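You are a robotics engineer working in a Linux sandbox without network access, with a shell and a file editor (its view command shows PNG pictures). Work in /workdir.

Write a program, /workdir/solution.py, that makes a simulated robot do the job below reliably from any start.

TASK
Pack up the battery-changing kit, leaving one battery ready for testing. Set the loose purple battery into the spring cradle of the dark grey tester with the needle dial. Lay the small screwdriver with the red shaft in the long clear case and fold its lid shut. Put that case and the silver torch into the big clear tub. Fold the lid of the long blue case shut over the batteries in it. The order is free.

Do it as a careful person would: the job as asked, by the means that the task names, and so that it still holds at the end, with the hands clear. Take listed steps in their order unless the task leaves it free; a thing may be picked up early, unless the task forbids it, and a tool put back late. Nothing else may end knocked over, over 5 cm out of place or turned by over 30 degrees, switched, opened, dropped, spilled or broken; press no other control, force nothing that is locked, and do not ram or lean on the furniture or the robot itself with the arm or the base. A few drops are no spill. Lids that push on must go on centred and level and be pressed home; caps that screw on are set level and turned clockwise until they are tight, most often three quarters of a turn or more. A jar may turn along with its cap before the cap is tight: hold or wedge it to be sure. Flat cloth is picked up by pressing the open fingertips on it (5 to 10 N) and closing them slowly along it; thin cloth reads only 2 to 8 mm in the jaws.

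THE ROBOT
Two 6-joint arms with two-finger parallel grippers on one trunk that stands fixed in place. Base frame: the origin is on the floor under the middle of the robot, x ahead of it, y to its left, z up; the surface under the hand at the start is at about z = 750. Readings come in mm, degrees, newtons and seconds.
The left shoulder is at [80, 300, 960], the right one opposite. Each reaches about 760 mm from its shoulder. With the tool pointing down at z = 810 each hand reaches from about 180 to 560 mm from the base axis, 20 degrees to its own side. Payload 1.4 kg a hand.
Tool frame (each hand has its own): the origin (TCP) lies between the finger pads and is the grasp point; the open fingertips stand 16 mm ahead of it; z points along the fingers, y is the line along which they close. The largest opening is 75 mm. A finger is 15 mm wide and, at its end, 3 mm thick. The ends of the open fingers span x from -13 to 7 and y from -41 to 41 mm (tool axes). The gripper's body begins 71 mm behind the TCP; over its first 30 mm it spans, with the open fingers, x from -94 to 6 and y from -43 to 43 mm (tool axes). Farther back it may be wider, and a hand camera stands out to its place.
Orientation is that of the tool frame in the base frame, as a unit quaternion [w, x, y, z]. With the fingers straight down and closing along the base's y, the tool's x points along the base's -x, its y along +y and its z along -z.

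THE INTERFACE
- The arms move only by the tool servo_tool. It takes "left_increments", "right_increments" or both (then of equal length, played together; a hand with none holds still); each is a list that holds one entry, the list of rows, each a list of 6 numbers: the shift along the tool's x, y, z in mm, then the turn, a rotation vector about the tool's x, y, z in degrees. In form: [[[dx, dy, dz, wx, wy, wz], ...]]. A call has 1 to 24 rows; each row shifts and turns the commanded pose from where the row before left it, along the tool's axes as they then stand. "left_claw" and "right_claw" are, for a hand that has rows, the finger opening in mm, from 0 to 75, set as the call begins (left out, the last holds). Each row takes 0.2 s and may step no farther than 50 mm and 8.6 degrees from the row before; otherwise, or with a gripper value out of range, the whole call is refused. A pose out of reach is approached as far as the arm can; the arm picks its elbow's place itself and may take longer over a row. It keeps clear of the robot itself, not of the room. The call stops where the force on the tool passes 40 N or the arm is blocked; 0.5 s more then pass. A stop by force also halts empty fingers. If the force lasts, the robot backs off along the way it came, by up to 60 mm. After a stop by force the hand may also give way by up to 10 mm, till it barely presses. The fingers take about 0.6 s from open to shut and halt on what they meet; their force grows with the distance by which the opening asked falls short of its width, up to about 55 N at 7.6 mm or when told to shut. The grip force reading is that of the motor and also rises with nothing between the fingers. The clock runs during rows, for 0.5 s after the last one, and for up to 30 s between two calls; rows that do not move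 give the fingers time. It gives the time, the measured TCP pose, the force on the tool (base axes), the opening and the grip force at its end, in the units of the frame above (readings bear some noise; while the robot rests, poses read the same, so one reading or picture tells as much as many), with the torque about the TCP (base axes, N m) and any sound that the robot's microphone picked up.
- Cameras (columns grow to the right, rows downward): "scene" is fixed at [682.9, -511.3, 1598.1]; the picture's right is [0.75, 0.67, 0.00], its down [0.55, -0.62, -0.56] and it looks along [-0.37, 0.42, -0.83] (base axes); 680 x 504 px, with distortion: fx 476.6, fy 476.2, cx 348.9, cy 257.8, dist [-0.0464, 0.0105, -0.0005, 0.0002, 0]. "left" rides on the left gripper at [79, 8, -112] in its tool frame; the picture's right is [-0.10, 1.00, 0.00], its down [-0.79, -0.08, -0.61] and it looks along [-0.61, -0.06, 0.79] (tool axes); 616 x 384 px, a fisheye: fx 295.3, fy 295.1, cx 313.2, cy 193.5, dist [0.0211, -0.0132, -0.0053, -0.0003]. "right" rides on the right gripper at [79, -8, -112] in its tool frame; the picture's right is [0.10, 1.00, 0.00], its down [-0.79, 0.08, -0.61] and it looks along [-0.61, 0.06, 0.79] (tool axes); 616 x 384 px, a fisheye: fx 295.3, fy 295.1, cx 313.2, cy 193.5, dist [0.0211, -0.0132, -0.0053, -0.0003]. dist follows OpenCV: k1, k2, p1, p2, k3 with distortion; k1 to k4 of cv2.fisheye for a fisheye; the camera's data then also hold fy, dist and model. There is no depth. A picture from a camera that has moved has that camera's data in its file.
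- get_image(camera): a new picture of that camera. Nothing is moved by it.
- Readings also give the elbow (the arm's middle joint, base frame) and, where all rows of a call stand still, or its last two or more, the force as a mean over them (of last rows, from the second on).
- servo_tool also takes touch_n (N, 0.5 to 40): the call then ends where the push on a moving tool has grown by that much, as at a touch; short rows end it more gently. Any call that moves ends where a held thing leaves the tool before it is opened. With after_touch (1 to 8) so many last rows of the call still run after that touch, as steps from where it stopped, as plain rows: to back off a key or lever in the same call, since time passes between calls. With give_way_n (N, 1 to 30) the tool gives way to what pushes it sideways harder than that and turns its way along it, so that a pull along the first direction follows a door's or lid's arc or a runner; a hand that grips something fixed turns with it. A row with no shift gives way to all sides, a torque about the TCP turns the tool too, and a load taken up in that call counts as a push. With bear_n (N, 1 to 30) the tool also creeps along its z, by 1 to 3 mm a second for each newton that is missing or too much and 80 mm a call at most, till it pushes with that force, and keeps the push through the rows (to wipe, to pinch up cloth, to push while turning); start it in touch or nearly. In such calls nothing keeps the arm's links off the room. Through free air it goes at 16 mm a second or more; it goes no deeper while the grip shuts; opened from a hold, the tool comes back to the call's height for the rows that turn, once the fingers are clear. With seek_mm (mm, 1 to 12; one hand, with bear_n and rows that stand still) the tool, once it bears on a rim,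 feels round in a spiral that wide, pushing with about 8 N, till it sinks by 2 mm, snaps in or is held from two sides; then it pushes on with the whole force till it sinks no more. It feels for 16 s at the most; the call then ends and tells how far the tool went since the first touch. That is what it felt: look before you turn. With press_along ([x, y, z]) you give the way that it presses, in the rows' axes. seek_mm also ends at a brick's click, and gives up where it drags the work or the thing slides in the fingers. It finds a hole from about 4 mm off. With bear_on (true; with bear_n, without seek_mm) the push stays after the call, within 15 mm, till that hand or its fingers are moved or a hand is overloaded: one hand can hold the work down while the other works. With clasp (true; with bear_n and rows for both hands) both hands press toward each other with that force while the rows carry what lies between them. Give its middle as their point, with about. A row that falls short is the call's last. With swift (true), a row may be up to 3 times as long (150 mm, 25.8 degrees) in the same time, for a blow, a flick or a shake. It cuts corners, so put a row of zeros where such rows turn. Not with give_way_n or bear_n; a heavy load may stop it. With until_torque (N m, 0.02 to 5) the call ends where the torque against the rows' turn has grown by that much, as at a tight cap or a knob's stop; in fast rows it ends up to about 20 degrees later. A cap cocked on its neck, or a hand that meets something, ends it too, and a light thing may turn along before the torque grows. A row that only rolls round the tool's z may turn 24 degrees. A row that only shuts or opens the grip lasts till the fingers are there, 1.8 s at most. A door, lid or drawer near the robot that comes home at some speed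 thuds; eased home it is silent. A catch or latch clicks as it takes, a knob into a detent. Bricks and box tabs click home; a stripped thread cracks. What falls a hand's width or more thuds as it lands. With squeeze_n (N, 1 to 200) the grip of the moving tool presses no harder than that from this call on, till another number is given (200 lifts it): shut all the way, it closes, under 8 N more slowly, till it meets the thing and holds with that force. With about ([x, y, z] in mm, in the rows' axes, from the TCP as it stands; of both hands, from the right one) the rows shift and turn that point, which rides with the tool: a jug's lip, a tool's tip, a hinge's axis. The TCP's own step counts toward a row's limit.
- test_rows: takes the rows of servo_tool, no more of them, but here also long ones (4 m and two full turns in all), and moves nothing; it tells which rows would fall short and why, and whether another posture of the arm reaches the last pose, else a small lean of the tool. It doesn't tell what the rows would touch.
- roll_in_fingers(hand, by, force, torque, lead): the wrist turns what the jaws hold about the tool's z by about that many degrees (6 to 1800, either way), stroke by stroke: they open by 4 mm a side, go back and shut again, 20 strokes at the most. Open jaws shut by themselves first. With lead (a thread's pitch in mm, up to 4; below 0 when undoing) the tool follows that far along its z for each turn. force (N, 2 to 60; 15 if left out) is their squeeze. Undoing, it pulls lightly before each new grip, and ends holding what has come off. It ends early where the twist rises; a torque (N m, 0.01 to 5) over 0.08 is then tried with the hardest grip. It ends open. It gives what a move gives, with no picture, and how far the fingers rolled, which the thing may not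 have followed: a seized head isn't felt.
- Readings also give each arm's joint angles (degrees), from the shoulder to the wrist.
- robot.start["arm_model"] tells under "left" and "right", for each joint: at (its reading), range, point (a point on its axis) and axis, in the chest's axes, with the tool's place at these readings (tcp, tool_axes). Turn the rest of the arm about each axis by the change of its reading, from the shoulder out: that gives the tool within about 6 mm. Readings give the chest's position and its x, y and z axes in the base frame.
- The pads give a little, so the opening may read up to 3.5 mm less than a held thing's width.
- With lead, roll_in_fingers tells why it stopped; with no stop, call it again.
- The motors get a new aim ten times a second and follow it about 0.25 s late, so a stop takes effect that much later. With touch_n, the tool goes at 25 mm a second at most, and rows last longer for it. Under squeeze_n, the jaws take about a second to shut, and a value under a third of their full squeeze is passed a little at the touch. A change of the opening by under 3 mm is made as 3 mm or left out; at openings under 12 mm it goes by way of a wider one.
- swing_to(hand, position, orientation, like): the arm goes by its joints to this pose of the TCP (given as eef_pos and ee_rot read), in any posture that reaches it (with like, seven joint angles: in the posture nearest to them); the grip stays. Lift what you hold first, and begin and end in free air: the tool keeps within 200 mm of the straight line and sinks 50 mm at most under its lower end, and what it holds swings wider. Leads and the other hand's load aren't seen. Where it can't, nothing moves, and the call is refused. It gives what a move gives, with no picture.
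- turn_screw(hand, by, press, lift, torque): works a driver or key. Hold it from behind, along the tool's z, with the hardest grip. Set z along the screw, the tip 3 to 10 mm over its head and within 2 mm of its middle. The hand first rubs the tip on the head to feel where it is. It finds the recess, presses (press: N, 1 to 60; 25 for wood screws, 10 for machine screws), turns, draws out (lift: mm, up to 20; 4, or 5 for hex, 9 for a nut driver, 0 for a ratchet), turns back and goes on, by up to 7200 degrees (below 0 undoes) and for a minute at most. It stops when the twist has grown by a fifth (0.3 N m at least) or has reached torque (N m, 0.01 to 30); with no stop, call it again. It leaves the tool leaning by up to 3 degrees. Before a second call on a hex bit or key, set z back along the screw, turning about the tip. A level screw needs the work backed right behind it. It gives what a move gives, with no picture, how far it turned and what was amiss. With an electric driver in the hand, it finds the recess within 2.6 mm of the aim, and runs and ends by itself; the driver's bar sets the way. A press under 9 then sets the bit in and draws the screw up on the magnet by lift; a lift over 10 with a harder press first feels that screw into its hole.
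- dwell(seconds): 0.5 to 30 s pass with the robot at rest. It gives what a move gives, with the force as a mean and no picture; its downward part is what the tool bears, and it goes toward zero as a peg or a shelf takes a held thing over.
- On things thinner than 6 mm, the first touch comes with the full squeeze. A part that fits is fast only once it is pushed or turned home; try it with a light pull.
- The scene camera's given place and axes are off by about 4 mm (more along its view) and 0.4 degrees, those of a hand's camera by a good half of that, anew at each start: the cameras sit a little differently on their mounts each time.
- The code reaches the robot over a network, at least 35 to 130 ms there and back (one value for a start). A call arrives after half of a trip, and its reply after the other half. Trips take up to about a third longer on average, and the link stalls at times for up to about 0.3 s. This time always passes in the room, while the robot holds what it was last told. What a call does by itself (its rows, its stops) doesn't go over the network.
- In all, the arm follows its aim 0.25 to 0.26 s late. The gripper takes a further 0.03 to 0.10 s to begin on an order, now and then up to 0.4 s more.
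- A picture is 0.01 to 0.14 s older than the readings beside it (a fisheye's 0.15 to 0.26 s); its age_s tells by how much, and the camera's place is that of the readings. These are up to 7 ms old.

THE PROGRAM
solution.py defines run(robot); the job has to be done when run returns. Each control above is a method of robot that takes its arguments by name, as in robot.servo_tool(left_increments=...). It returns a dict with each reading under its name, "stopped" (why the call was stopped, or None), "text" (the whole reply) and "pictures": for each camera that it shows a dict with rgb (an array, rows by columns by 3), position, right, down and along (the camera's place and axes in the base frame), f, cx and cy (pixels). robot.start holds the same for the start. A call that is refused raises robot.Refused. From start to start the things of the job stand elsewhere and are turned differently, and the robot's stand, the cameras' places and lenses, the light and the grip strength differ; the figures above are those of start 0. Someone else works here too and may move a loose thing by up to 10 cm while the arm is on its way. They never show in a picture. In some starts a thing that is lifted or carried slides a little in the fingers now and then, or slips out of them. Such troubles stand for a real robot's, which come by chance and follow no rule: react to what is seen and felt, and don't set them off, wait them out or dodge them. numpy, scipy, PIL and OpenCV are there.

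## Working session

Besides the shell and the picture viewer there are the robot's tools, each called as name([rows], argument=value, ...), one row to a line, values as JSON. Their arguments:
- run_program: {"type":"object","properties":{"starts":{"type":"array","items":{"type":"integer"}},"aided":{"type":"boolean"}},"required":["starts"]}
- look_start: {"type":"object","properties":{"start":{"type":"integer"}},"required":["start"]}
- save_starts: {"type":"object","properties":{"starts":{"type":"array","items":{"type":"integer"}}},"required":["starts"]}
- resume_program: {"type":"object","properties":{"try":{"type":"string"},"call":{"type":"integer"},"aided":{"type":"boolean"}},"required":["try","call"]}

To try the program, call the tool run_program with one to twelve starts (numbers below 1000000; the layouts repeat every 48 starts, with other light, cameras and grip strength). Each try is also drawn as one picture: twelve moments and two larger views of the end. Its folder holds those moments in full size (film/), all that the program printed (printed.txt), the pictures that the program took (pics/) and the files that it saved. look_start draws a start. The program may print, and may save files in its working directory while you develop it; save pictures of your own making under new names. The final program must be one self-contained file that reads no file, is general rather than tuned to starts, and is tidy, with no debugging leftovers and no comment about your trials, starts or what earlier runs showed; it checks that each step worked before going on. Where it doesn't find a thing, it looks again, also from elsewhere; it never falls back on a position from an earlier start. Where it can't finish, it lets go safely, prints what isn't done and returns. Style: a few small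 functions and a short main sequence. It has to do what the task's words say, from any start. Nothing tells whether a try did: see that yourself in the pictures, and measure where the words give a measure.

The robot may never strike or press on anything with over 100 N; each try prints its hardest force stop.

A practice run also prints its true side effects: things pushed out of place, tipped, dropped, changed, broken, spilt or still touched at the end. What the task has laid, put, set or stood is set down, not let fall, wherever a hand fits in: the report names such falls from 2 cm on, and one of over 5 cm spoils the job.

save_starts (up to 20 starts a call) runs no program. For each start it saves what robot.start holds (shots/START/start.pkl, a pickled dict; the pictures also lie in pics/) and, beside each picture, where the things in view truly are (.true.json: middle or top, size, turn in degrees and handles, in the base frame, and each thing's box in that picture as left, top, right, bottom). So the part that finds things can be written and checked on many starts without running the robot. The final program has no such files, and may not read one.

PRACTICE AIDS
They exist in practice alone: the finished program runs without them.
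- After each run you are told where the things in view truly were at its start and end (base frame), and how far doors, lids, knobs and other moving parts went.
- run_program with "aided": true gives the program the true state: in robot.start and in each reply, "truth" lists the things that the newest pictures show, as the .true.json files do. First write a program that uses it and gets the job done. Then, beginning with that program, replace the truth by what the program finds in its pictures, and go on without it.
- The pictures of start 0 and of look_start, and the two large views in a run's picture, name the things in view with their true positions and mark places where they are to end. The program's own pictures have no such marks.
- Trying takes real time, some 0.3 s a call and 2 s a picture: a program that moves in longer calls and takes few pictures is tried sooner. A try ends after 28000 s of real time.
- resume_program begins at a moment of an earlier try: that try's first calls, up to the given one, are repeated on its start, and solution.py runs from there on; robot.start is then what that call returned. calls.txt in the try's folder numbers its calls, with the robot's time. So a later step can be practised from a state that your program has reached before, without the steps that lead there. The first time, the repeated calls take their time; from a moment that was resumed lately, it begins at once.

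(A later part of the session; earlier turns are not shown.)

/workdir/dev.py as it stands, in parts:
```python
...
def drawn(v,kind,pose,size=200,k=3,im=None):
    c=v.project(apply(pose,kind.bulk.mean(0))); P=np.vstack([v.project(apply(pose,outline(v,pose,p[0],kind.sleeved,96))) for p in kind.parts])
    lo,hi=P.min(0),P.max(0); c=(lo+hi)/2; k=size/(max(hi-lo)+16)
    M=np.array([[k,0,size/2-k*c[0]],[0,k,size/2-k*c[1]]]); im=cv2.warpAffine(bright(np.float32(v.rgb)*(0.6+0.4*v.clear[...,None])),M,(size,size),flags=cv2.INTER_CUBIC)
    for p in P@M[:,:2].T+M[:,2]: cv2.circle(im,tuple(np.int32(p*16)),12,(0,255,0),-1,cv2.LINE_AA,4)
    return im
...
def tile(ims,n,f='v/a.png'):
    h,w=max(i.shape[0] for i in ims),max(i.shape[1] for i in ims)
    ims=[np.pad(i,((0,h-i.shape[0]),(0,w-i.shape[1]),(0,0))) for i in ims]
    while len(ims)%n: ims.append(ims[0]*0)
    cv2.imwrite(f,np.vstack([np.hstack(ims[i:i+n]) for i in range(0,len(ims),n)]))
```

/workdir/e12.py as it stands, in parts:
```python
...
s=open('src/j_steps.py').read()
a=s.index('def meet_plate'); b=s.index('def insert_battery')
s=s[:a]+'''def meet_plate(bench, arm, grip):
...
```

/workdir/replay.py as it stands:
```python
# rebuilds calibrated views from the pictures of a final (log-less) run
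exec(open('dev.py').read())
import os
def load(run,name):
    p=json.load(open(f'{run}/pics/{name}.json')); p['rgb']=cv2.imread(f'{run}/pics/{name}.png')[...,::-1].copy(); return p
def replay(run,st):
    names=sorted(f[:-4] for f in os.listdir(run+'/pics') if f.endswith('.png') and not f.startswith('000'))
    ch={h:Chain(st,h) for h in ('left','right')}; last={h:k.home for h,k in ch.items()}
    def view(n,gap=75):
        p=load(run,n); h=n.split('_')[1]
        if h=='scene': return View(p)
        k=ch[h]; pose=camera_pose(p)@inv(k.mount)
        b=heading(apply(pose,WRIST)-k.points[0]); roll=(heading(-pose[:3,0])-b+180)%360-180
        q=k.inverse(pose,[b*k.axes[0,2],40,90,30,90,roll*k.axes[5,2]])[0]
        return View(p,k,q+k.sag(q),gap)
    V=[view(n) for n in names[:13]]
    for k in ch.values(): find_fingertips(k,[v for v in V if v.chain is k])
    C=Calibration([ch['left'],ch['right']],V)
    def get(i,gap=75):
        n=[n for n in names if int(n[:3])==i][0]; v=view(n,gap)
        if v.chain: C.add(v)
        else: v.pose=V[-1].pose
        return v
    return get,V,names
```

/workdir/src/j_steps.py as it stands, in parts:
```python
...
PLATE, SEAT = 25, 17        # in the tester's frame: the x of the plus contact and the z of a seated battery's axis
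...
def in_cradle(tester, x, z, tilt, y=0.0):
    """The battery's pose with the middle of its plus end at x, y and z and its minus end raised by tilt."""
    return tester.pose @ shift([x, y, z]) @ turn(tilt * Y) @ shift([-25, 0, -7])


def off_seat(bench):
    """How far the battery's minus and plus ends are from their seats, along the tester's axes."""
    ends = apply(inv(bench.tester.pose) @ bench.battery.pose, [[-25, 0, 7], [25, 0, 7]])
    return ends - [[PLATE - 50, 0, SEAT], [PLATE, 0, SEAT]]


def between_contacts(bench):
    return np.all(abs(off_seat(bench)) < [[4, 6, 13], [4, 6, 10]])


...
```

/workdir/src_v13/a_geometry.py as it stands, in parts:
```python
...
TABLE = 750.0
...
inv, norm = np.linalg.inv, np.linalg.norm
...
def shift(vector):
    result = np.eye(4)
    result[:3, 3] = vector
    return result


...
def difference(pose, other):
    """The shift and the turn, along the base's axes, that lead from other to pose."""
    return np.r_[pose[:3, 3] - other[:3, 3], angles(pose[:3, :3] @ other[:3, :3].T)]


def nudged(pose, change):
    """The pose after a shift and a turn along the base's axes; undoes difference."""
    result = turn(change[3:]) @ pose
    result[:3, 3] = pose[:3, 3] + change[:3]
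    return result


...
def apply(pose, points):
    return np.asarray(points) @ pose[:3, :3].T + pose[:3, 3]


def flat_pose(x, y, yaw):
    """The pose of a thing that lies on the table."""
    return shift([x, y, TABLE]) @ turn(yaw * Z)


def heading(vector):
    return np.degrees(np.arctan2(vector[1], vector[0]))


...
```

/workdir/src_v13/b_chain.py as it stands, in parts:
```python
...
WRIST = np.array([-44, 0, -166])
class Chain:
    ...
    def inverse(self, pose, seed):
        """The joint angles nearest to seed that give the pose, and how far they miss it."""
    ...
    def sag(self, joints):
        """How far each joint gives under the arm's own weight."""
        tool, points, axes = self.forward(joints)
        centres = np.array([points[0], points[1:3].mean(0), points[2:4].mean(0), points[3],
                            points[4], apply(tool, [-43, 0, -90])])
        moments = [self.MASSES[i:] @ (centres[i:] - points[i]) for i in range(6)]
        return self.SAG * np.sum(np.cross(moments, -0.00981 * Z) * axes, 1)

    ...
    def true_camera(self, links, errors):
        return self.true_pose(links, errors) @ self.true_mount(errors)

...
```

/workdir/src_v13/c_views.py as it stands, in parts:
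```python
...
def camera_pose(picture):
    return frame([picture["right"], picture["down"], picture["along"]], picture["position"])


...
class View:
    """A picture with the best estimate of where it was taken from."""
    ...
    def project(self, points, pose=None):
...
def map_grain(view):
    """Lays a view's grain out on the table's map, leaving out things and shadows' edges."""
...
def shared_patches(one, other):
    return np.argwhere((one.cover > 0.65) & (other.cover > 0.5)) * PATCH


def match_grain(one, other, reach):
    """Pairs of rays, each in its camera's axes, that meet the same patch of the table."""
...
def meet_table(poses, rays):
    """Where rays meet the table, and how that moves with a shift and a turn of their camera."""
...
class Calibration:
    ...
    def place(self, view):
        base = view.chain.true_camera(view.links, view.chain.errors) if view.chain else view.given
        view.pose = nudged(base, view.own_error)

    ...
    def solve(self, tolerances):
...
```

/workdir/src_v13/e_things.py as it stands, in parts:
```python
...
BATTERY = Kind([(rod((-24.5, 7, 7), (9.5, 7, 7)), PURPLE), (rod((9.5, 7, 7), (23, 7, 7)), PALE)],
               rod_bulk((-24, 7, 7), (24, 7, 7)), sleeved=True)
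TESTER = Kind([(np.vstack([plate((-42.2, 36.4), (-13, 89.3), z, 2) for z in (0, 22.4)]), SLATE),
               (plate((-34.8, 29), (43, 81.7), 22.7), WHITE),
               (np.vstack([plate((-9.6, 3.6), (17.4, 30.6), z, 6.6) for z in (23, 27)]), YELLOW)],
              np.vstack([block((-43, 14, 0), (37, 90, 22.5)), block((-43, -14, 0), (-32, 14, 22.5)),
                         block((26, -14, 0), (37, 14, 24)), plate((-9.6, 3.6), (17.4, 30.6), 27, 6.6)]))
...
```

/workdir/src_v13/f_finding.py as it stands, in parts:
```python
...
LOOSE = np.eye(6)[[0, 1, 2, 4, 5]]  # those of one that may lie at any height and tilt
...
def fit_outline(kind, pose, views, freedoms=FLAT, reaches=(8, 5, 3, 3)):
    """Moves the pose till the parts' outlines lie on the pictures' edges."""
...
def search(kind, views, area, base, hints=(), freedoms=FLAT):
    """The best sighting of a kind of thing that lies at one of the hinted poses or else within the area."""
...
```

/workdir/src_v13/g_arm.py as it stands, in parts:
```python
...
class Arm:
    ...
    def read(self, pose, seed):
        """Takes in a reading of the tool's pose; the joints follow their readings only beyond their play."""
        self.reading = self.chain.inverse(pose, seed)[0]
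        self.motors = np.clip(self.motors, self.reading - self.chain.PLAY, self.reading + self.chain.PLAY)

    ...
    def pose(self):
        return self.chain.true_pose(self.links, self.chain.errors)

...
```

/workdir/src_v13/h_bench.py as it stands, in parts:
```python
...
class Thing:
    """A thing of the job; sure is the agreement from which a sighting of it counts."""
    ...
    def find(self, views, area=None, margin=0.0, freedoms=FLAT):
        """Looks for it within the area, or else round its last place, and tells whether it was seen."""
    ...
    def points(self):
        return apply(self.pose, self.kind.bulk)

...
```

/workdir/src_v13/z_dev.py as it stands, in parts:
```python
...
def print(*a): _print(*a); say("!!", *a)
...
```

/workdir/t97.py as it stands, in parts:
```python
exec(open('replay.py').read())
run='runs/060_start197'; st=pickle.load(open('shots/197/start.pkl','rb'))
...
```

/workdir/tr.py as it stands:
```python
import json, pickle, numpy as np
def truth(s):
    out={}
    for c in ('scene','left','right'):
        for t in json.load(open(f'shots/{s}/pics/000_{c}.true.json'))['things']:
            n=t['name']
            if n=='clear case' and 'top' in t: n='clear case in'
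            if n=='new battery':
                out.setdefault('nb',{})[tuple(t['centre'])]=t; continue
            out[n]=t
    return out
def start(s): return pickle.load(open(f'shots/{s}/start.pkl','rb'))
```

View /workdir/runs/068_start206/film.png

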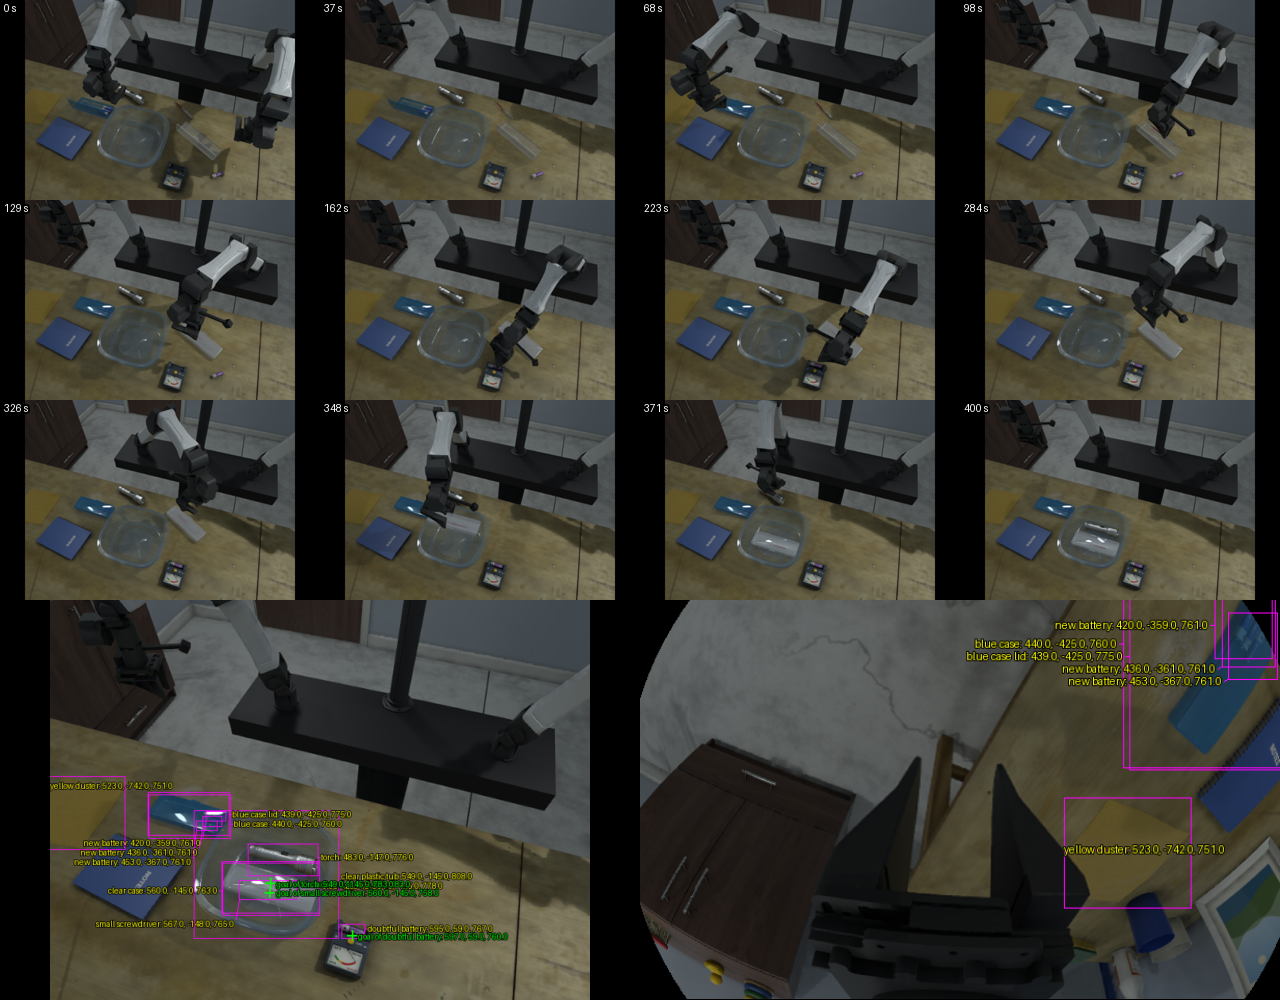

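```bash
cd /workdir && ls runs/068_start206/pics/*.png | xargs -n1 basename | sed 's/.png//' | awk -F_ '$1>125' | tr '\n' ' '; echo; sed -n '140,250p' runs/068_start206/calls.txt | awk '{printf "%s:%s:%s ",$1,$2,substr($4,1,3)}'; grep -n "def start" -A6 tr.py
```

```text
127_left 128_scene 130_left 131_scene 136_left 142_left 144_left 149_left 152_left 155_left 156_scene 159_left 160_scene 174_left 176_left 179_left 182_left 185_left 186_scene 190_left 191_scene 203_left 205_left 208_left 210_left 214_left 215_scene 218_left 219_scene 225_left 227_left 231_left 233_left 238_left 239_scene 243_left 244_scene 256_left 257_scene 263_left 270_right 271_scene 274_right 275_scene 291_right 292_scene 294_right 295_scene 302_right 306_right 307_scene 310_right 311_scene 321_right 322_scene 324_right 325_scene 332_right 
140:189.3:get 141:189.5:get 142:190.5:ser 143:191.3:ser 144:192.0:ser 145:193.3:ser 146:194.0:ser 147:194.8:ser 148:196.0:ser 149:198.0:ser 150:199.5:ser 151:200.4:ser 152:201.4:ser 153:203.2:ser 154:203.2:get 155:206.3:ser 156:206.4:get 157:208.5:ser 158:210.7:ser 159:210.8:get 160:213.2:ser 161:213.2:get 162:215.2:ser 163:216.0:swi 164:216.0:get 165:216.3:get 166:217.4:ser 167:220.6:ser 168:222.5:ser 169:222.6:get 170:222.8:get 171:223.7:ser 172:224.9:ser 173:225.6:ser 174:226.4:ser 175:227.5:ser 176:229.6:ser 177:230.8:ser 178:231.7:ser 179:233.0:ser 180:234.8:ser 181:234.8:get 182:237.9:ser 183:238.0:get 184:240.2:ser 185:242.8:ser 186:242.8:get 187:245.2:ser 188:245.3:get 189:247.6:ser 190:248.3:swi 191:248.4:get 192:248.7:get 193:252.0:ser 194:254.0:ser 195:254.0:get 196:254.3:get 197:255.6:ser 198:256.7:ser 199:258.3:ser 200:259.4:ser 201:261.2:ser 202:261.2:get 203:264.2:ser 204:264.2:get 205:266.4:ser 206:268.8:ser 207:268.9:get 208:271.3:ser 209:271.4:get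 210:282.4:ser 211:284.2:ser 212:284.9:swi 213:285.0:get 214:285.3:get 215:286.7:ser 216:287.4:ser 217:289.6:ser 218:289.6:get 219:289.9:get 220:290.7:ser 221:291.4:ser 222:293.0:ser 223:293.8:ser 224:294.7:ser 225:295.5:ser 226:296.4:ser 227:297.6:ser 228:299.6:ser 229:301.6:ser 230:302.3:swi 231:302.4:get 232:302.6:get 233:305.1:ser 234:306.6:ser 235:307.6:ser 236:308.5:ser 237:311.2:ser 238:311.2:get 239:317.1:ser 240:318.4:ser 241:323.8:ser 242:324.8:ser 243:325.5:swi 244:325.6:get 245:325.8:get 246:327.1:ser 247:329.2:ser 248:329.3:get 249:329.5:get 250:330.3:ser 12:def start(s): return pickle.load(open(f'shots/{s}/start.pkl','rb'))
```

save_starts(starts=[203,206,212])

```text
shots/203: start.pkl, pics/000_scene.true.json, pics/000_right.true.json, pics/000_left.true.json
shots/206: start.pkl, pics/000_scene.true.json, pics/000_right.true.json, pics/000_left.true.json
shots/212: start.pkl, pics/000_scene.true.json, pics/000_right.true.json, pics/000_left.true.json
```

```bash
cd /workdir && cat > t102.py <<'E'
exec(open('replay.py').read())
run='runs/068_start206'
get,V,names=replay(run,start(206))
class B: pass
b=B(); b.tester=Thing('tester',TESTER,0.55); b.battery=Thing('battery',BATTERY,0.6)
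b.tester.pose=flat_pose(597,59,-91); b.battery.pose=in_cradle(b.tester,PLATE,SEAT,0)
ims=[]
for pair in ((149,152),(179,182),(208,210),(231,233)):
    pass
for n in names:
    i=int(n[:3])
    if 140<i<240 and 'left' in n: print(n,end=' ')
E
python3 t102.py; python3 - <<'E'
import cv2,numpy as np,glob
fs=[f for f in sorted(glob.glob('/workdir/runs/068_start206/pics/*_left.png')) if 140<int(f.split('/')[-1][:3])<236]
ims=[]
for f in fs:
    im=cv2.imread(f); im=np.uint8(255*(im/255.)**0.7)[0:330,130:490].copy(); cv2.putText(im,f.split('/')[-1][:3],(3,15),0,0.5,(0,255,255),1); ims.append(cv2.resize(im,(300,275)))
while len(ims)%5: ims.append(ims[0]*0)
cv2.imwrite('/workdir/v/a.png',np.vstack([np.hstack(ims[i:i+5]) for i in range(0,len(ims),5)]))
E
```

```text
142_left 144_left 149_left 152_left 155_left 159_left 174_left 176_left 179_left 182_left 185_left 190_left 203_left 205_left 208_left 210_left 214_left 218_left 225_left 227_left 231_left 233_left 238_left 
```

View /workdir/v/a.png

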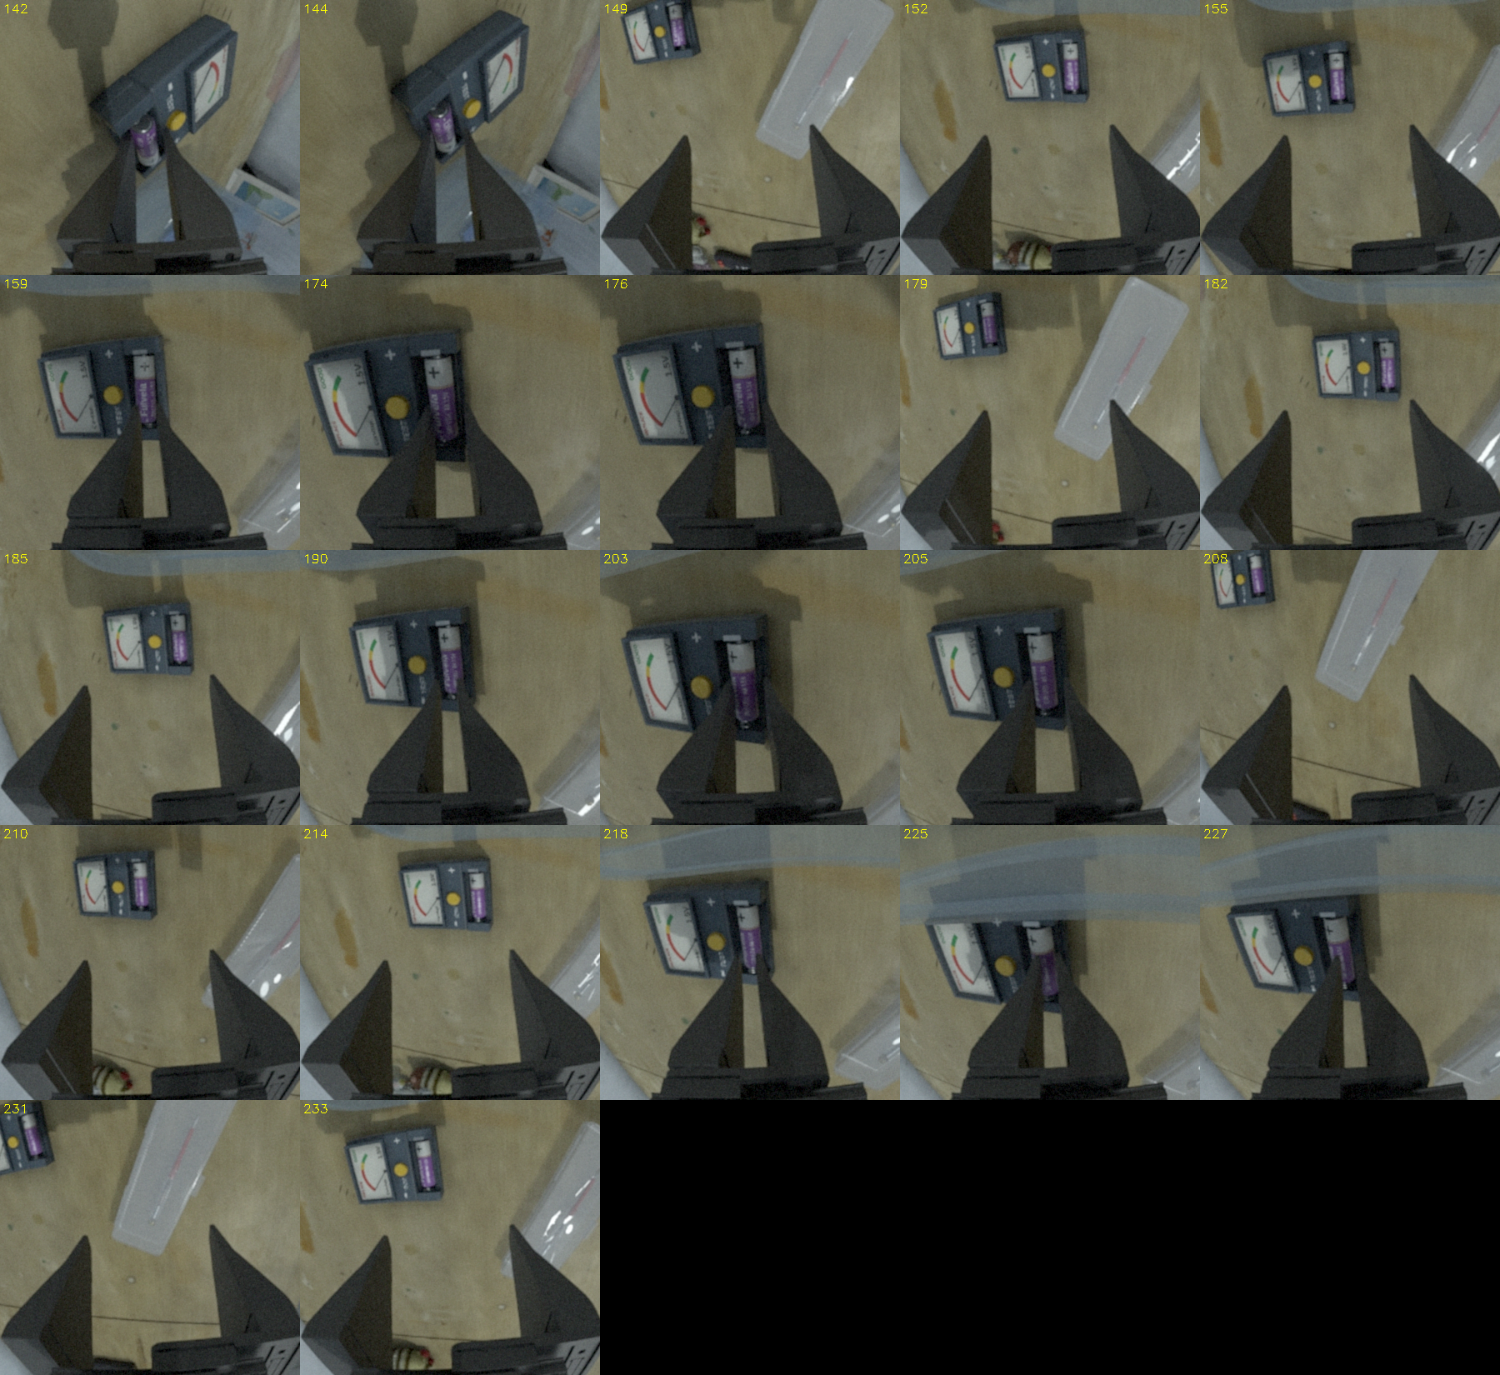

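```bash
cd /workdir && cat > t102.py <<'E'
exec(open('replay.py').read())
run='runs/068_start206'
get,V,names=replay(run,start(206))
class B: pass
b=B(); b.tester=Thing('tester',TESTER,0.55); b.battery=Thing('battery',BATTERY,0.6)
b.tester.pose=flat_pose(597,59,-91); b.battery.pose=in_cradle(b.tester,PLATE,SEAT,0)
ims=[]; W={}
for pair in ((149,152),(179,182),(208,210),(231,233)):
    views=[get(i) for i in pair]; W[pair]=views
    tester,battery=b.tester,b.battery
    st=search(TESTER,views,(tester.pose[:2,3]-100,tester.pose[:2,3]+100),TABLE,[tester.pose]); tester.find(views)
    sb=search(BATTERY,views,(tester.pose[:2,3]-100,tester.pose[:2,3]+100),battery.pose[2,3],[battery.pose],LOOSE)
    battery.find(views,freedoms=LOOSE); print(pair,'agree %.2f %.2f'%(st.agreement,sb.agreement),'off',*off_seat(b),'own',[v.own_error.round(2).tolist() for v in views],[sum(len(m) for k,m in get.__closure__[0].cell_contents.matches.items() if v in k) if hasattr(get.__closure__[0].cell_contents,'matches') else 0 for v in views])
    if between_contacts(b):
        at_plate = shift(-off_seat(b)[1, 0] * tester.pose[:3, 0]) @ battery.pose
        battery.pose = fit_outline(BATTERY, at_plate, views, LOOSE[1:], (5, 3, 3, 3)).pose
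    print('   ->',*off_seat(b), 'eyes',[apply(inv(tester.pose),v.pose[:3,3]).round() for v in views], [v.project(battery.pose[:3,3]).round() for v in views])
    for v in views: ims+=[drawn(v,BATTERY,battery.pose,220),drawn(v,TESTER,tester.pose,220)]
tile(ims,4)
E
python3 t102.py
```

```text
(149, 152) agree 0.96 0.90 off [-0.35  1.73  4.41] [-0.52 -1.66  2.17] own [[-0.0, -1.0, -0.18, -0.16, 0.01, -0.15], [-0.15, 0.84, -0.63, 0.09, 0.03, 0.11]] [277, 186]
   -> [0.01 1.85 4.08] [-0.16 -2.04  2.95] eyes [array([  12., -185.,  274.]), array([ 71., -72., 269.])] [array([226.,  28.]), array([337.,  77.])]
(179, 182) agree 0.97 0.88 off [-0.36 -2.08  1.58] [-0.37 -2.04  2.4 ] own [[0.36, 0.27, -0.34, -0.0, -0.07, 0.12], [0.36, 0.15, 0.51, 0.02, -0.12, 0.05]] [283, 244]
   -> [-0.12 -1.98  1.25] [-0.15 -2.26  3.02] eyes [array([  -3., -183.,  283.]), array([ 51., -63., 286.])] [array([240.,  56.]), array([356., 106.])]
(208, 210) agree 0.97 0.86 off [-0.12 -1.76  1.19] [-0.17 -2.41  3.14] own [[0.13, -0.24, -0.24, -0.09, -0.0, 0.02], [0.41, 0.08, 0.72, -0.0, -0.07, -0.01]] [310, 341]
   -> [-0.   -1.82  1.2 ] [-0.06 -2.55  3.47] eyes [array([  -5., -238.,  278.]), array([  47., -120.,  277.])] [array([202.,  27.]), array([301.,  69.])]
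(231, 233) agree 0.73 0.82 off [-2.34  3.62 -7.61] [ -2.42   4.93 -10.1 ] own [[-0.24, -0.6, -0.21, -0.08, 0.06, -0.11], [-1.27, 0.22, 0.58, 0.13, 0.31, 0.15]] [333, 162]
   -> [-2.34  3.62 -7.61] [ -2.42   4.93 -10.1 ] eyes [array([  16., -191.,  271.]), array([ 68., -76., 272.])] [array([172.,  41.]), array([282.,  74.])]
```

View /workdir/v/a.png

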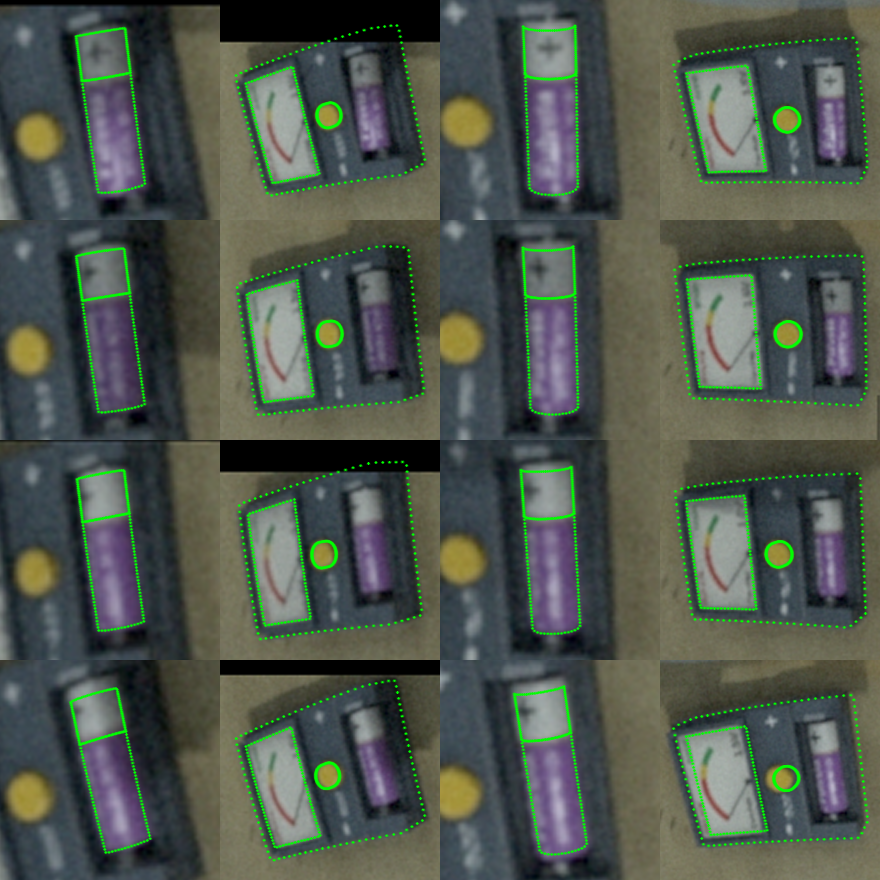

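```bash
cd /workdir && cat src/c_views.py | sed -n '/^def map_grain/,$p'; cat > t103.py <<'E'
exec(open('replay.py').read())
run='runs/068_start206'
get,V,names=replay(run,start(206))
p=flat_pose(597,59,-91)
for i in (149,152,155,156,179,182,185,186,208,210,214,215,219,231,233,239):
    v=get(i); s=search(TESTER,[v],(p[:2,3]-100,p[:2,3]+100),TABLE,[p]); print(i,s.pose[:2,3],'%.1f %.2f'%(heading(s.pose[:3,0]),s.agreement),v.own_error if v.chain else 'scene',v.lens.get('age_s') if isinstance(v.lens,dict) else '')
E
python3 t103.py
```

```text
def map_grain(view):
    """Lays a view's grain out on the table's map, leaving out things and shadows' edges."""
    grey = np.log(view.rgb.mean(2, dtype=np.float32) + 8)
    smooth = blur(grey, 2.0)
    edge = np.hypot(cv2.Sobel(smooth, -1, 1, 0), cv2.Sobel(smooth, -1, 0, 1)) / 8 > 0.025
    wood = (abs(blur(view.red, 1.5)) < 0.16) & (abs(blur(view.blue, 1.5) + 0.18) < 0.3) & (view.light > -1.3)
    wood = cv2.erode((wood & ~edge) * view.clear, np.ones((5, 5)))
    slant = norm((MAP_KNOTS - view.pose[:3, 3])[..., :2], axis=-1) / (view.pose[2, 3] - TABLE)
    pixels, slant = (cv2.resize(np.float32(knots), None, fx=4, fy=4) for knots in (view.project(MAP_KNOTS), slant))
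    mask = np.float32((sample(np.float32(wood), pixels) > 0.9) & (slant < 2))
    values = sample(grey, pixels) * mask
    fine, coarse = (blur(values, s / CELL) / (blur(mask, s / CELL) + 1e-4) for s in (1.3, 6))
    cover = cv2.blur(mask, (2 * PATCH + 1,) * 2)[::PATCH, ::PATCH].copy()
    view.grain = Grain(np.int8(100 * np.tanh((fine - coarse) / 0.025) * mask), cover, view.pose)


def peak_offset(before, peak, after):
    return (after - before) / (2 * (2 * peak - before - after) + 1e-9)


def shared_patches(one, other):
    return np.argwhere((one.cover > 0.65) & (other.cover > 0.5)) * PATCH


def match_grain(one, other, reach):
    """Pairs of rays, each in its camera's axes, that meet the same patch of the table."""
    def cut(grain, middle, half):
        return np.float32(grain.pattern[middle[0] - half:middle[0] + half + 1, middle[1] - half:middle[1] + half + 1])

    cells, pairs = int(reach / CELL), []
    for middle in shared_patches(one, other):
        if np.any(middle < PATCH + cells) or np.any(middle + PATCH + cells >= one.pattern.shape):
            continue
        scores = cv2.matchTemplate(cut(other, middle, PATCH + cells), cut(one, middle, PATCH), cv2.TM_CCORR_NORMED)
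        _, best, _, (col, row) = cv2.minMaxLoc(scores)
        if best > 0.35 and 0 < row < 2 * cells and 0 < col < 2 * cells:
            moved = [row - cells + peak_offset(*scores[row - 1:row + 2, col]),
                     col - cells + peak_offset(*scores[row, col - 1:col + 2])]
            pairs.append([apply(inv(one.pose), MAP_CORNER + CELL * np.r_[middle, 0]),
                          apply(inv(other.pose), MAP_CORNER + CELL * np.r_[middle + moved, 0])])
    return np.reshape(pairs, (-1, 2, 3))


def meet_table(poses, rays):
    """Where rays meet the table, and how that moves with a shift and a turn of their camera."""
    along = np.einsum("nij,nj->ni", poses[:, :3, :3], rays)
    along *= ((TABLE - poses[:, 2, 3]) / along[:, 2])[:, None]
    by_shift = np.concatenate([np.tile(np.eye(2), (len(rays), 1, 1)), -along[:, :2, None] / along[:, 2:, None]], 2)
    by_turn = np.radians(np.cross(along[:, None], by_shift))
    return (poses[:, :3, 3] + along)[:, :2], np.concatenate([by_shift, by_turn], 2)


class Calibration:
    """Finds the arms' errors and the cameras' true poses that make all pictures agree on the table."""
    OWN_SPREAD = {"scene": np.array([5, 5, 5, 0.4, 0.4, 0.4]), "hand": np.array([0.5, 0.5, 0.5, 0.1, 0.1, 0.1])}
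    RECENT = 8

    def __init__(self, chains, survey):
        self.chains, self.survey, self.views = chains, survey, list(survey)
        for reach in (54, 24, 9):
            for view in survey:
                self.place(view)
                map_grain(view)
            self.matches = {(a, b): match_grain(a.grain, b.grain, reach) for a, b in itertools.combinations(survey, 2)}
            self.solve(np.geomspace(reach / 2, max(1, reach / 15), 8))

    def place(self, view):
        base = view.chain.true_camera(view.links, view.chain.errors) if view.chain else view.given
        view.pose = nudged(base, view.own_error)

    def add(self, view):
        self.place(view)
        map_grain(view)
        self.views = self.survey + self.views[len(self.survey):][-self.RECENT:]
        self.matches = {pair: rays for pair, rays in self.matches.items() if set(pair) <= set(self.views)}
        for old in sorted(self.views, key=lambda old: len(shared_patches(view.grain, old.grain)))[-6:]:
            self.matches[view, old] = match_grain(view.grain, old.grain, 9)
        self.views.append(view)
        self.solve([3, 1.5, 1])

    def pose_slopes(self):
        """How each view's pose changes with the unknowns: the arms' errors, then each view's own."""
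        count = len(self.views)
        slopes = np.hstack([np.zeros((6 * count, 36)), np.eye(6 * count)])
        for i, view in enumerate(self.views):
            if view.chain:
                chain, column = view.chain, 18 * self.chains.index(view.chain)
                poses = [chain.true_camera(view.links, chain.errors + e) for e in 0.01 * np.eye(19, 18)]
                slopes[6 * i:6 * i + 6, column:column + 18] = np.transpose(
                    [difference(pose, poses[-1]) / 0.01 for pose in poses[:-1]])
        return slopes

    def solve(self, tolerances):
        rays = np.concatenate(list(self.matches.values()))
        owners = np.concatenate([np.tile([self.views.index(view) for view in pair], (len(matches), 1))
                                 for pair, matches in self.matches.items()])
        columns = np.broadcast_to(6 * owners[:, None, :, None] + np.arange(6), (len(rays), 2, 2, 6)).ravel()
        spreads = np.concatenate([chain.ERROR_SPREAD for chain in self.chains] +
                                 [self.OWN_SPREAD["hand" if view.chain else "scene"] for view in self.views])
        likely = np.concatenate([chain.likely_errors for chain in self.chains] + [np.zeros(6 * len(self.views))])
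        slopes = self.pose_slopes()
        for tolerance in tolerances:
            poses = np.array([view.pose for view in self.views])
            (a, by_a), (b, by_b) = (meet_table(poses[owners[:, k]], rays[:, k]) for k in (0, 1))
            weight = 1 / (1 + np.sum((a - b) ** 2, 1) / tolerance ** 2) / max(tolerance / 2, 1)
            entries = np.stack([by_a, -by_b], 2) * weight[:, None, None, None]
            jacobian = sparse.csr_matrix((entries.ravel(), (np.arange(2 * len(rays)).repeat(12), columns)),
                                         (2 * len(rays), len(slopes)))
            state = np.concatenate([c.errors for c in self.chains] + [v.own_error for v in self.views])
            normal = slopes.T @ (jacobian.T @ jacobian).toarray() @ slopes + np.diag(spreads ** -2.0)
            pull = slopes.T @ (jacobian.T @ ((a - b) * weight[:, None]).ravel()) + (state - likely) / spreads ** 2
            state -= np.linalg.solve(normal, pull)
            for chain, errors in zip(self.chains, state[:36].reshape(2, 18)):
                chain.errors = errors
            for view, error in zip(self.views, state[36:].reshape(-1, 6)):
                view.own_error = error
                self.place(view)
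149 [596.85  55.47] -88.3 0.99 [-0.03 -0.41 -0.33 -0.05  0.05 -0.08] 0.234
152 [596.42  54.6 ] -88.5 0.92 [-0.15  0.84 -0.63  0.09  0.03  0.11] 0.253
155 [596.42  54.57] -88.5 0.94 [-0.28 -0.21  0.52  0.01 -0.06 -0.  ] 0.226
156 [597.01  54.48] -88.4 0.89 scene 0.05
179 [590.67  56.75] -89.5 0.99 [ 0.5   0.45 -0.33  0.01 -0.09  0.13] 0.229
182 [590.46  56.65] -89.6 0.97 [ 0.51  0.1   0.47  0.04 -0.12  0.05] 0.249
185 [590.49  56.76] -89.4 0.96 [-0.15 -0.28  0.01  0.01 -0.02 -0.03] 0.245
186 [591.32  56.06] -89.2 0.90 scene 0.099
208 [587.63  59.44] -91.4 0.98 [ 0.21 -0.26 -0.13 -0.05 -0.01  0.02] 0.242
210 [587.29  58.96] -91.3 0.97 [ 0.29  0.15  0.87 -0.01 -0.1  -0.06] 0.245
214 [587.51  59.21] -91.4 0.91 [ 0.04 -0.45  0.07 -0.01  0.04 -0.01] 0.235
215 [588.37  58.6 ] -91.2 0.90 scene 0.085
219 [588.48  58.96] -91.4 0.85 scene 0.044
231 [589.8   58.82] -90.9 0.96 [-0.35 -0.65 -0.18 -0.08  0.09 -0.08] 0.242
233 [595.46  58.39] -90.5 0.68 [-1.39  0.33  0.68  0.15  0.33  0.16] 0.255
239 [589.83  58.1 ] -91.0 0.90 scene 0.05
```

```bash
cd /workdir && cat > t103.py <<'E'
exec(open('replay.py').read())
run='runs/068_start206'
get,V,names=replay(run,start(206))
C=[c.cell_contents for c in get.__closure__ if isinstance(c.cell_contents,Calibration)][0]
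for i in (149,152,155,179,182,185,208,210,214,231): v=get(i)
for i in (233,):
    p=load(run,'%d_left'%i); k=C.chains[0]; pose=camera_pose(p)@inv(k.mount)
    b=heading(apply(pose,WRIST)-k.points[0]); roll=(heading(-pose[:3,0])-b+180)%360-180
    q=k.inverse(pose,[b*k.axes[0,2],40,90,30,90,roll*k.axes[5,2]])[0]; print(q)
    v=View(p,k,q+k.sag(q),75); C.place(v); map_grain(v)
    s=search(TESTER,[v],((500,-50),(700,150)),TABLE,[flat_pose(590,58,-91)]); print('before add',s.pose[:2,3],s.agreement)
    for old in sorted(C.views, key=lambda old: len(shared_patches(v.grain, old.grain)))[-6:]:
        for reach in (9,24):
            m=match_grain(v.grain,old.grain,reach)
            d=meet_table(np.array([v.pose]*len(m)),m[:,0])[0]-meet_table(np.array([old.pose]*len(m)),m[:,1])[0]
            print(C.views.index(old),reach,len(shared_patches(v.grain, old.grain)),len(m),np.percentile(d,[20,50,80],axis=0).T.round(1).tolist())
for i in (149,152,179,182,208,210,231,233):
    p=load(run,'%d_left'%i); pose=camera_pose(p)@inv(k.mount)
    b=heading(apply(pose,WRIST)-k.points[0]); roll=(heading(-pose[:3,0])-b+180)%360-180
    print(i,k.inverse(pose,[b*k.axes[0,2],40,90,30,90,roll*k.axes[5,2]])[0])
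E
python3 t103.py; sed -n '1,60p' src/b_chain.py
```

```text
[ 23.25  49.44  49.51  66.58  94.97 109.59]
before add [598.75  56.92] 0.671875
17 9 84 30 [[6.0, 6.8, 7.2], [-4.0, -3.2, -1.4]]
17 24 84 54 [[6.6, 7.6, 15.4], [-3.8, -2.5, 1.0]]
15 9 98 15 [[6.0, 6.3, 6.7], [-3.0, -2.6, -2.0]]
15 24 98 43 [[6.4, 7.8, 9.2], [-3.1, -1.5, 1.5]]
13 9 100 43 [[6.3, 7.1, 8.7], [-2.6, -1.4, 0.5]]
13 24 100 60 [[6.4, 8.4, 15.2], [-2.6, -1.2, 0.6]]
20 9 101 34 [[6.2, 6.6, 7.2], [-3.6, -2.9, -1.8]]
20 24 101 72 [[6.5, 8.5, 15.2], [-3.6, -2.5, -0.1]]
14 9 102 41 [[6.1, 6.9, 7.7], [-3.3, -1.9, 0.5]]
14 24 102 62 [[6.3, 7.6, 10.2], [-3.4, -1.7, 1.0]]
19 9 114 25 [[6.0, 6.4, 6.8], [-4.0, -2.8, -1.4]]
19 24 114 74 [[6.6, 7.7, 9.4], [-3.0, -0.9, 1.0]]
149 [ 23.66  16.2  101.41  39.4   99.18 110.3 ]
152 [ 24.42  47.96  52.89  56.53  98.75 110.45]
179 [ 19.44  13.75 108.12  31.12  88.   107.54]
182 [ 20.78  43.46  63.1   46.06  87.97 108.8 ]
208 [ 22.01  -0.05 122.21  30.94  94.56 110.34]
210 [ 23.11  27.27  88.45  37.3   94.8  111.15]
231 [ 22.22  17.18 100.04  48.38  94.99 108.7 ]
233 [ 23.25  49.44  49.51  66.58  94.97 109.59]
# ---------------------------------------------------------------- the arm's model

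WRIST = np.array([-44, 0, -166])


class Chain:
    """One arm's kinematics, as read from the motors and as it truly stands.

    errors holds the joints' zero errors (6), the camera's shift and turn on its mount (6)
    and the shift and lean of the arm's foot (6).
    """
    ERROR_SPREAD = np.array([1, 1, 1, 3, 2, 2, 0.5, 0.5, 0.8, 0.3, 0.3, 0.3, 10, 10, 6, 0.5, 1, 0.1])
    SAG = np.array([0, 0.04, 0.13, 0.55, 0.8, 0])       # degrees for each N m
    MASSES = np.array([0, 1.3, 1.0, 0.35, 0.35, 0.7])   # kg, of the link after each joint
    STIFFNESS = np.array([70, 88, 90, 13, 5, 4])        # N m for each radian that a joint is held off its aim
    PLAY = np.array([0.145, 0.01, 0, 0, 0.04, 0.02])    # degrees that a joint trails its reading

    def __init__(self, start, side):
        model = start["arm_model"][side]
        chest = frame(start["chest axes"], start["chest position"])
        self.used = [i for i, axis in enumerate(model["axis"]) if np.any(axis)]
        self.home = np.array(model["at"])[self.used]
        self.limits = np.array(model["range"])[self.used]
        self.points = apply(chest, np.array(model["point"])[self.used])
        self.axes = np.array(model["axis"])[self.used] @ chest[:3, :3].T
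        self.axes /= norm(self.axes, axis=1, keepdims=True)
        self.tool = chest @ frame(model["tool_axes"], model["tcp"])
        self.mount = inv(self.tool) @ camera_pose(start["pictures"][side])
        self.errors, self.likely_errors = np.zeros(18), np.zeros(18)
        self.tried = []     # the poses that the hand has gone for; after trouble another is preferred

    def forward(self, joints):
        """The tool's pose and each joint's point and axis."""
        pose, points, axes = np.eye(4), [], []
        for point, axis, angle in zip(self.points, self.axes, joints - self.home):
            points.append(pose[:3, :3] @ point + pose[:3, 3])
            axes.append(pose[:3, :3] @ axis)
            link = turn(axis * angle)
            link[:3, 3] = point - link[:3, :3] @ point
            pose = pose @ link
        return pose @ self.tool, np.array(points), np.array(axes)

    def inverse(self, pose, seed):
        """The joint angles nearest to seed that give the pose, and how far they miss it."""
        joints, weight = np.array(seed, float), np.array([1, 1, 1, 200, 200, 200])
        for _ in range(30):
            now, points, axes = self.forward(joints)
            turn_left = cv2.Rodrigues(pose[:3, :3] @ now[:3, :3].T)[0].ravel()
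            miss = np.r_[pose[:3, 3] - now[:3, 3], turn_left] * weight
            if norm(miss) < 0.02:
                break
            slope = np.vstack([np.cross(axes, now[:3, 3] - points).T, axes.T]) * weight[:, None]
            step = np.degrees(np.linalg.solve(slope.T @ slope + 9 * np.eye(6), slope.T @ miss))
            joints = np.clip(joints + step / max(1, abs(step).max() / 25), *self.limits.T)
        return joints, norm(miss)

    def sag(self, joints):
        """How far each joint gives under the arm's own weight."""
        tool, points, axes = self.forward(joints)
        centres = np.array([points[0], points[1:3].mean(0), points[2:4].mean(0), points[3],
```

```bash
cd /workdir && cat > t103.py <<'E'
exec(open('replay.py').read())
run='runs/068_start206'
get,V,names=replay(run,start(206))
C=[c.cell_contents for c in get.__closure__ if isinstance(c.cell_contents,Calibration)][0]
for i in (149,152,155,179,182,185,208,210,214,231): v0=get(i)
i=233
p=load(run,'%d_left'%i); k=C.chains[0]; pose=camera_pose(p)@inv(k.mount)
q=k.inverse(pose,[23,40,90,30,90,110])[0]
v=View(p,k,q+k.sag(q),75); C.place(v); P0=v.pose
from scipy.optimize import least_squares
for reach in (30,12,9):
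    map_grain(v)
    olds=sorted(C.views, key=lambda old: len(shared_patches(v.grain, old.grain)))[-6:]
    M=[(match_grain(v.grain,o.grain,reach),o) for o in olds]
    rays=np.vstack([m[:,0] for m,o in M]); tgt=np.vstack([meet_table(np.array([o.pose]*len(m)),m[:,1])[0] for m,o in M])
    f=lambda e:(meet_table(np.array([nudged(P0,e)]*len(rays)),rays)[0]-tgt).ravel()
    r=least_squares(f,difference(v.pose,P0),loss='cauchy',f_scale=1); v.pose=nudged(P0,r.x); print(reach,len(rays),r.x,np.median(abs(r.fun)))
print('path per 5%',difference(k.true_camera(v.links+0.05*(v0.links-v.links),k.errors),P0))
for j in range(6): print('J',j+1,difference(k.true_camera(v.links+np.eye(6)[j],k.errors),P0))
J=np.array([difference(k.true_camera(v.links+np.eye(6)[j],k.errors),P0) for j in range(6)]).T
print('joint errors',np.linalg.solve(J,r.x))
s=search(TESTER,[v],((500,-50),(700,150)),TABLE,[flat_pose(590,58,-91)]); print(s.pose[:2,3],s.agreement)
E
python3 t103.py; sed -n '200,212p' runs/068_start206/calls.txt
```

```text
30 366 [-1.95  1.6  -5.75  0.41  1.05  0.06] 0.5065661531837939
12 390 [-1.8   1.58 -5.84  0.44  1.05  0.12] 0.5132408592937452
9 392 [-1.77  1.52 -5.89  0.45  1.05  0.12] 0.5245585513025048
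path per 5% [-4.1   2.19  1.57  0.01 -0.    0.01]
J 1 [-5.47 -7.65 -0.03  0.01 -0.   -1.  ]
J 2 [ 1.06 -0.44 -8.83  0.39  0.92  0.  ]
J 3 [-1.7   0.71 -5.33  0.39  0.92  0.  ]
J 4 [-2.04  0.85 -0.95  0.39  0.92  0.  ]
J 5 [ 0.69  0.85 -1.98  0.91 -0.38  0.15]
J 6 [ 2.13 -0.21  0.36 -0.17  0.    0.99]
joint errors [-0.07 -0.12  1.31 -0.04  0.02  0.04]
[589.18  58.54] 0.9114583333333334
200 259.4 s servo_tool
201 261.2 s servo_tool
202 261.2 s get_image
203 264.2 s servo_tool
204 264.2 s get_image
205 266.4 s servo_tool
206 268.8 s servo_tool
207 268.9 s get_image
208 271.3 s servo_tool
209 271.4 s get_image
210 282.4 s servo_tool
211 284.2 s servo_tool
212 284.9 s swing_to
```

```bash
cd /workdir && cat >> t103.py <<'E'
class B: pass
b=B(); b.tester=Thing('tester',TESTER,0.55); b.battery=Thing('battery',BATTERY,0.6)
tester,battery=b.tester,b.battery
tester.pose=flat_pose(590,58.5,-91); battery.pose=in_cradle(tester,PLATE,SEAT,0); views=[v0,v]
tester.find(views); battery.find(views,freedoms=LOOSE); print(*off_seat(b))
at_plate = shift(-off_seat(b)[1, 0] * tester.pose[:3, 0]) @ battery.pose
battery.pose = fit_outline(BATTERY, at_plate, views, LOOSE[1:], (5, 3, 3, 3)).pose; print(*off_seat(b))
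E
python3 t103.py | tail -2; grep -h "OFF" runs/06[1-5]*/log.txt runs/059*/log.txt 2>/dev/null | cut -c1-110 | head -30
```

```text
[-0.57 -1.46  0.85] [-0.57 -1.53  1.32]
[-0.15 -1.36  0.56] [-0.18 -1.92  2.24]
   OFF [0.1 3.1 2.9] [-0.2 -1.8  3.1] TRUE [-0.  0.  2.] yaw -4 span 22 drift [  3.9 -11.7   0. ]
   OFF [-0.1  1.4  0.4] [-0.1 -0.2  1.6] TRUE [0. 0. 0.] yaw -2 span 18 drift [  6.1 -11.4   0. ]
   OFF [0.1 2.7 4.8] [-0.   0.1  1.5] TRUE [0.1 1.  2. ] yaw -3 span 24 drift [  2.1 -11.4   0. ]
   OFF [-0.   2.5 -1.3] [-0.2  1.1  1.9] TRUE [0. 1. 0.] yaw 0 span 20 drift [ 9.2 -6.7  0. ]
   OFF [-0.   3.2  2.9] [-0.3 -2.1  3.7] TRUE [0.1 1.  2. ] yaw -5 span 17 drift [-2.2 -8.   0. ]
   OFF [ 0.   2.3 -0.9] [-0.1  1.   1.6] TRUE [0.1 1.  0. ] yaw -1 span 17 drift [ 2.4 -6.5  0. ]
   OFF [0.1 1.6 5.5] [-0.1 -1.1  2.3] TRUE [-0. -0.  3.] yaw -3 span 24 drift [-2.5 -9.2  0. ]
   OFF [-0.1  1.   0.7] [-0.1  0.1  2.2] TRUE [-0. -0.  0.] yaw 0 span 20 drift [-1.2 -9.7  0. ]
   OFF [-0.   2.3  4.2] [-0.3 -2.6  4. ] TRUE [0. 0. 2.] yaw -4 span 25 drift [-1.8 -8.5  0. ]
   OFF [ 0.   1.5 -0.4] [-0.5 -3.5  4.9] TRUE [-0. -1.  0.] yaw -1 span 20 drift [ 7.6 -8.9  0. ]
   OFF [0.2 0.7 6. ] [-0.  -1.5  2.4] TRUE [0. 0. 3.] yaw -2 span 24 drift [ -2.9 -10.3   0. ]
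   OFF [-0.   1.2 -0.8] [-0.1 -0.6  1.6] TRUE [0. 0. 0.] yaw 0 span 20 drift [ -0.8 -10.3   0. ]
   OFF [0.  0.1 6.3] [-0.1 -2.4  3.7] TRUE [-0. -1.  4.] yaw -2 span 25 drift [-1.9 -7.   0. ]
   OFF [-0.   2.4  0.2] [-0.1  1.4  2.3] TRUE [0. 1. 0.] yaw 0 span 20 drift [-0.3 -6.9  0. ]
   OFF [0.3 1.7 6.6] [-0.1  1.   1. ] TRUE [0.1 1.  3. ] yaw -1 span 26 drift [  4.3 -11.3   0. ]
   OFF [0.  1.9 1.5] [-0.   1.9  0.8] TRUE [0.1 2.  0. ] yaw 0 span 20 drift [ 3.4 -9.9  0. ]
```

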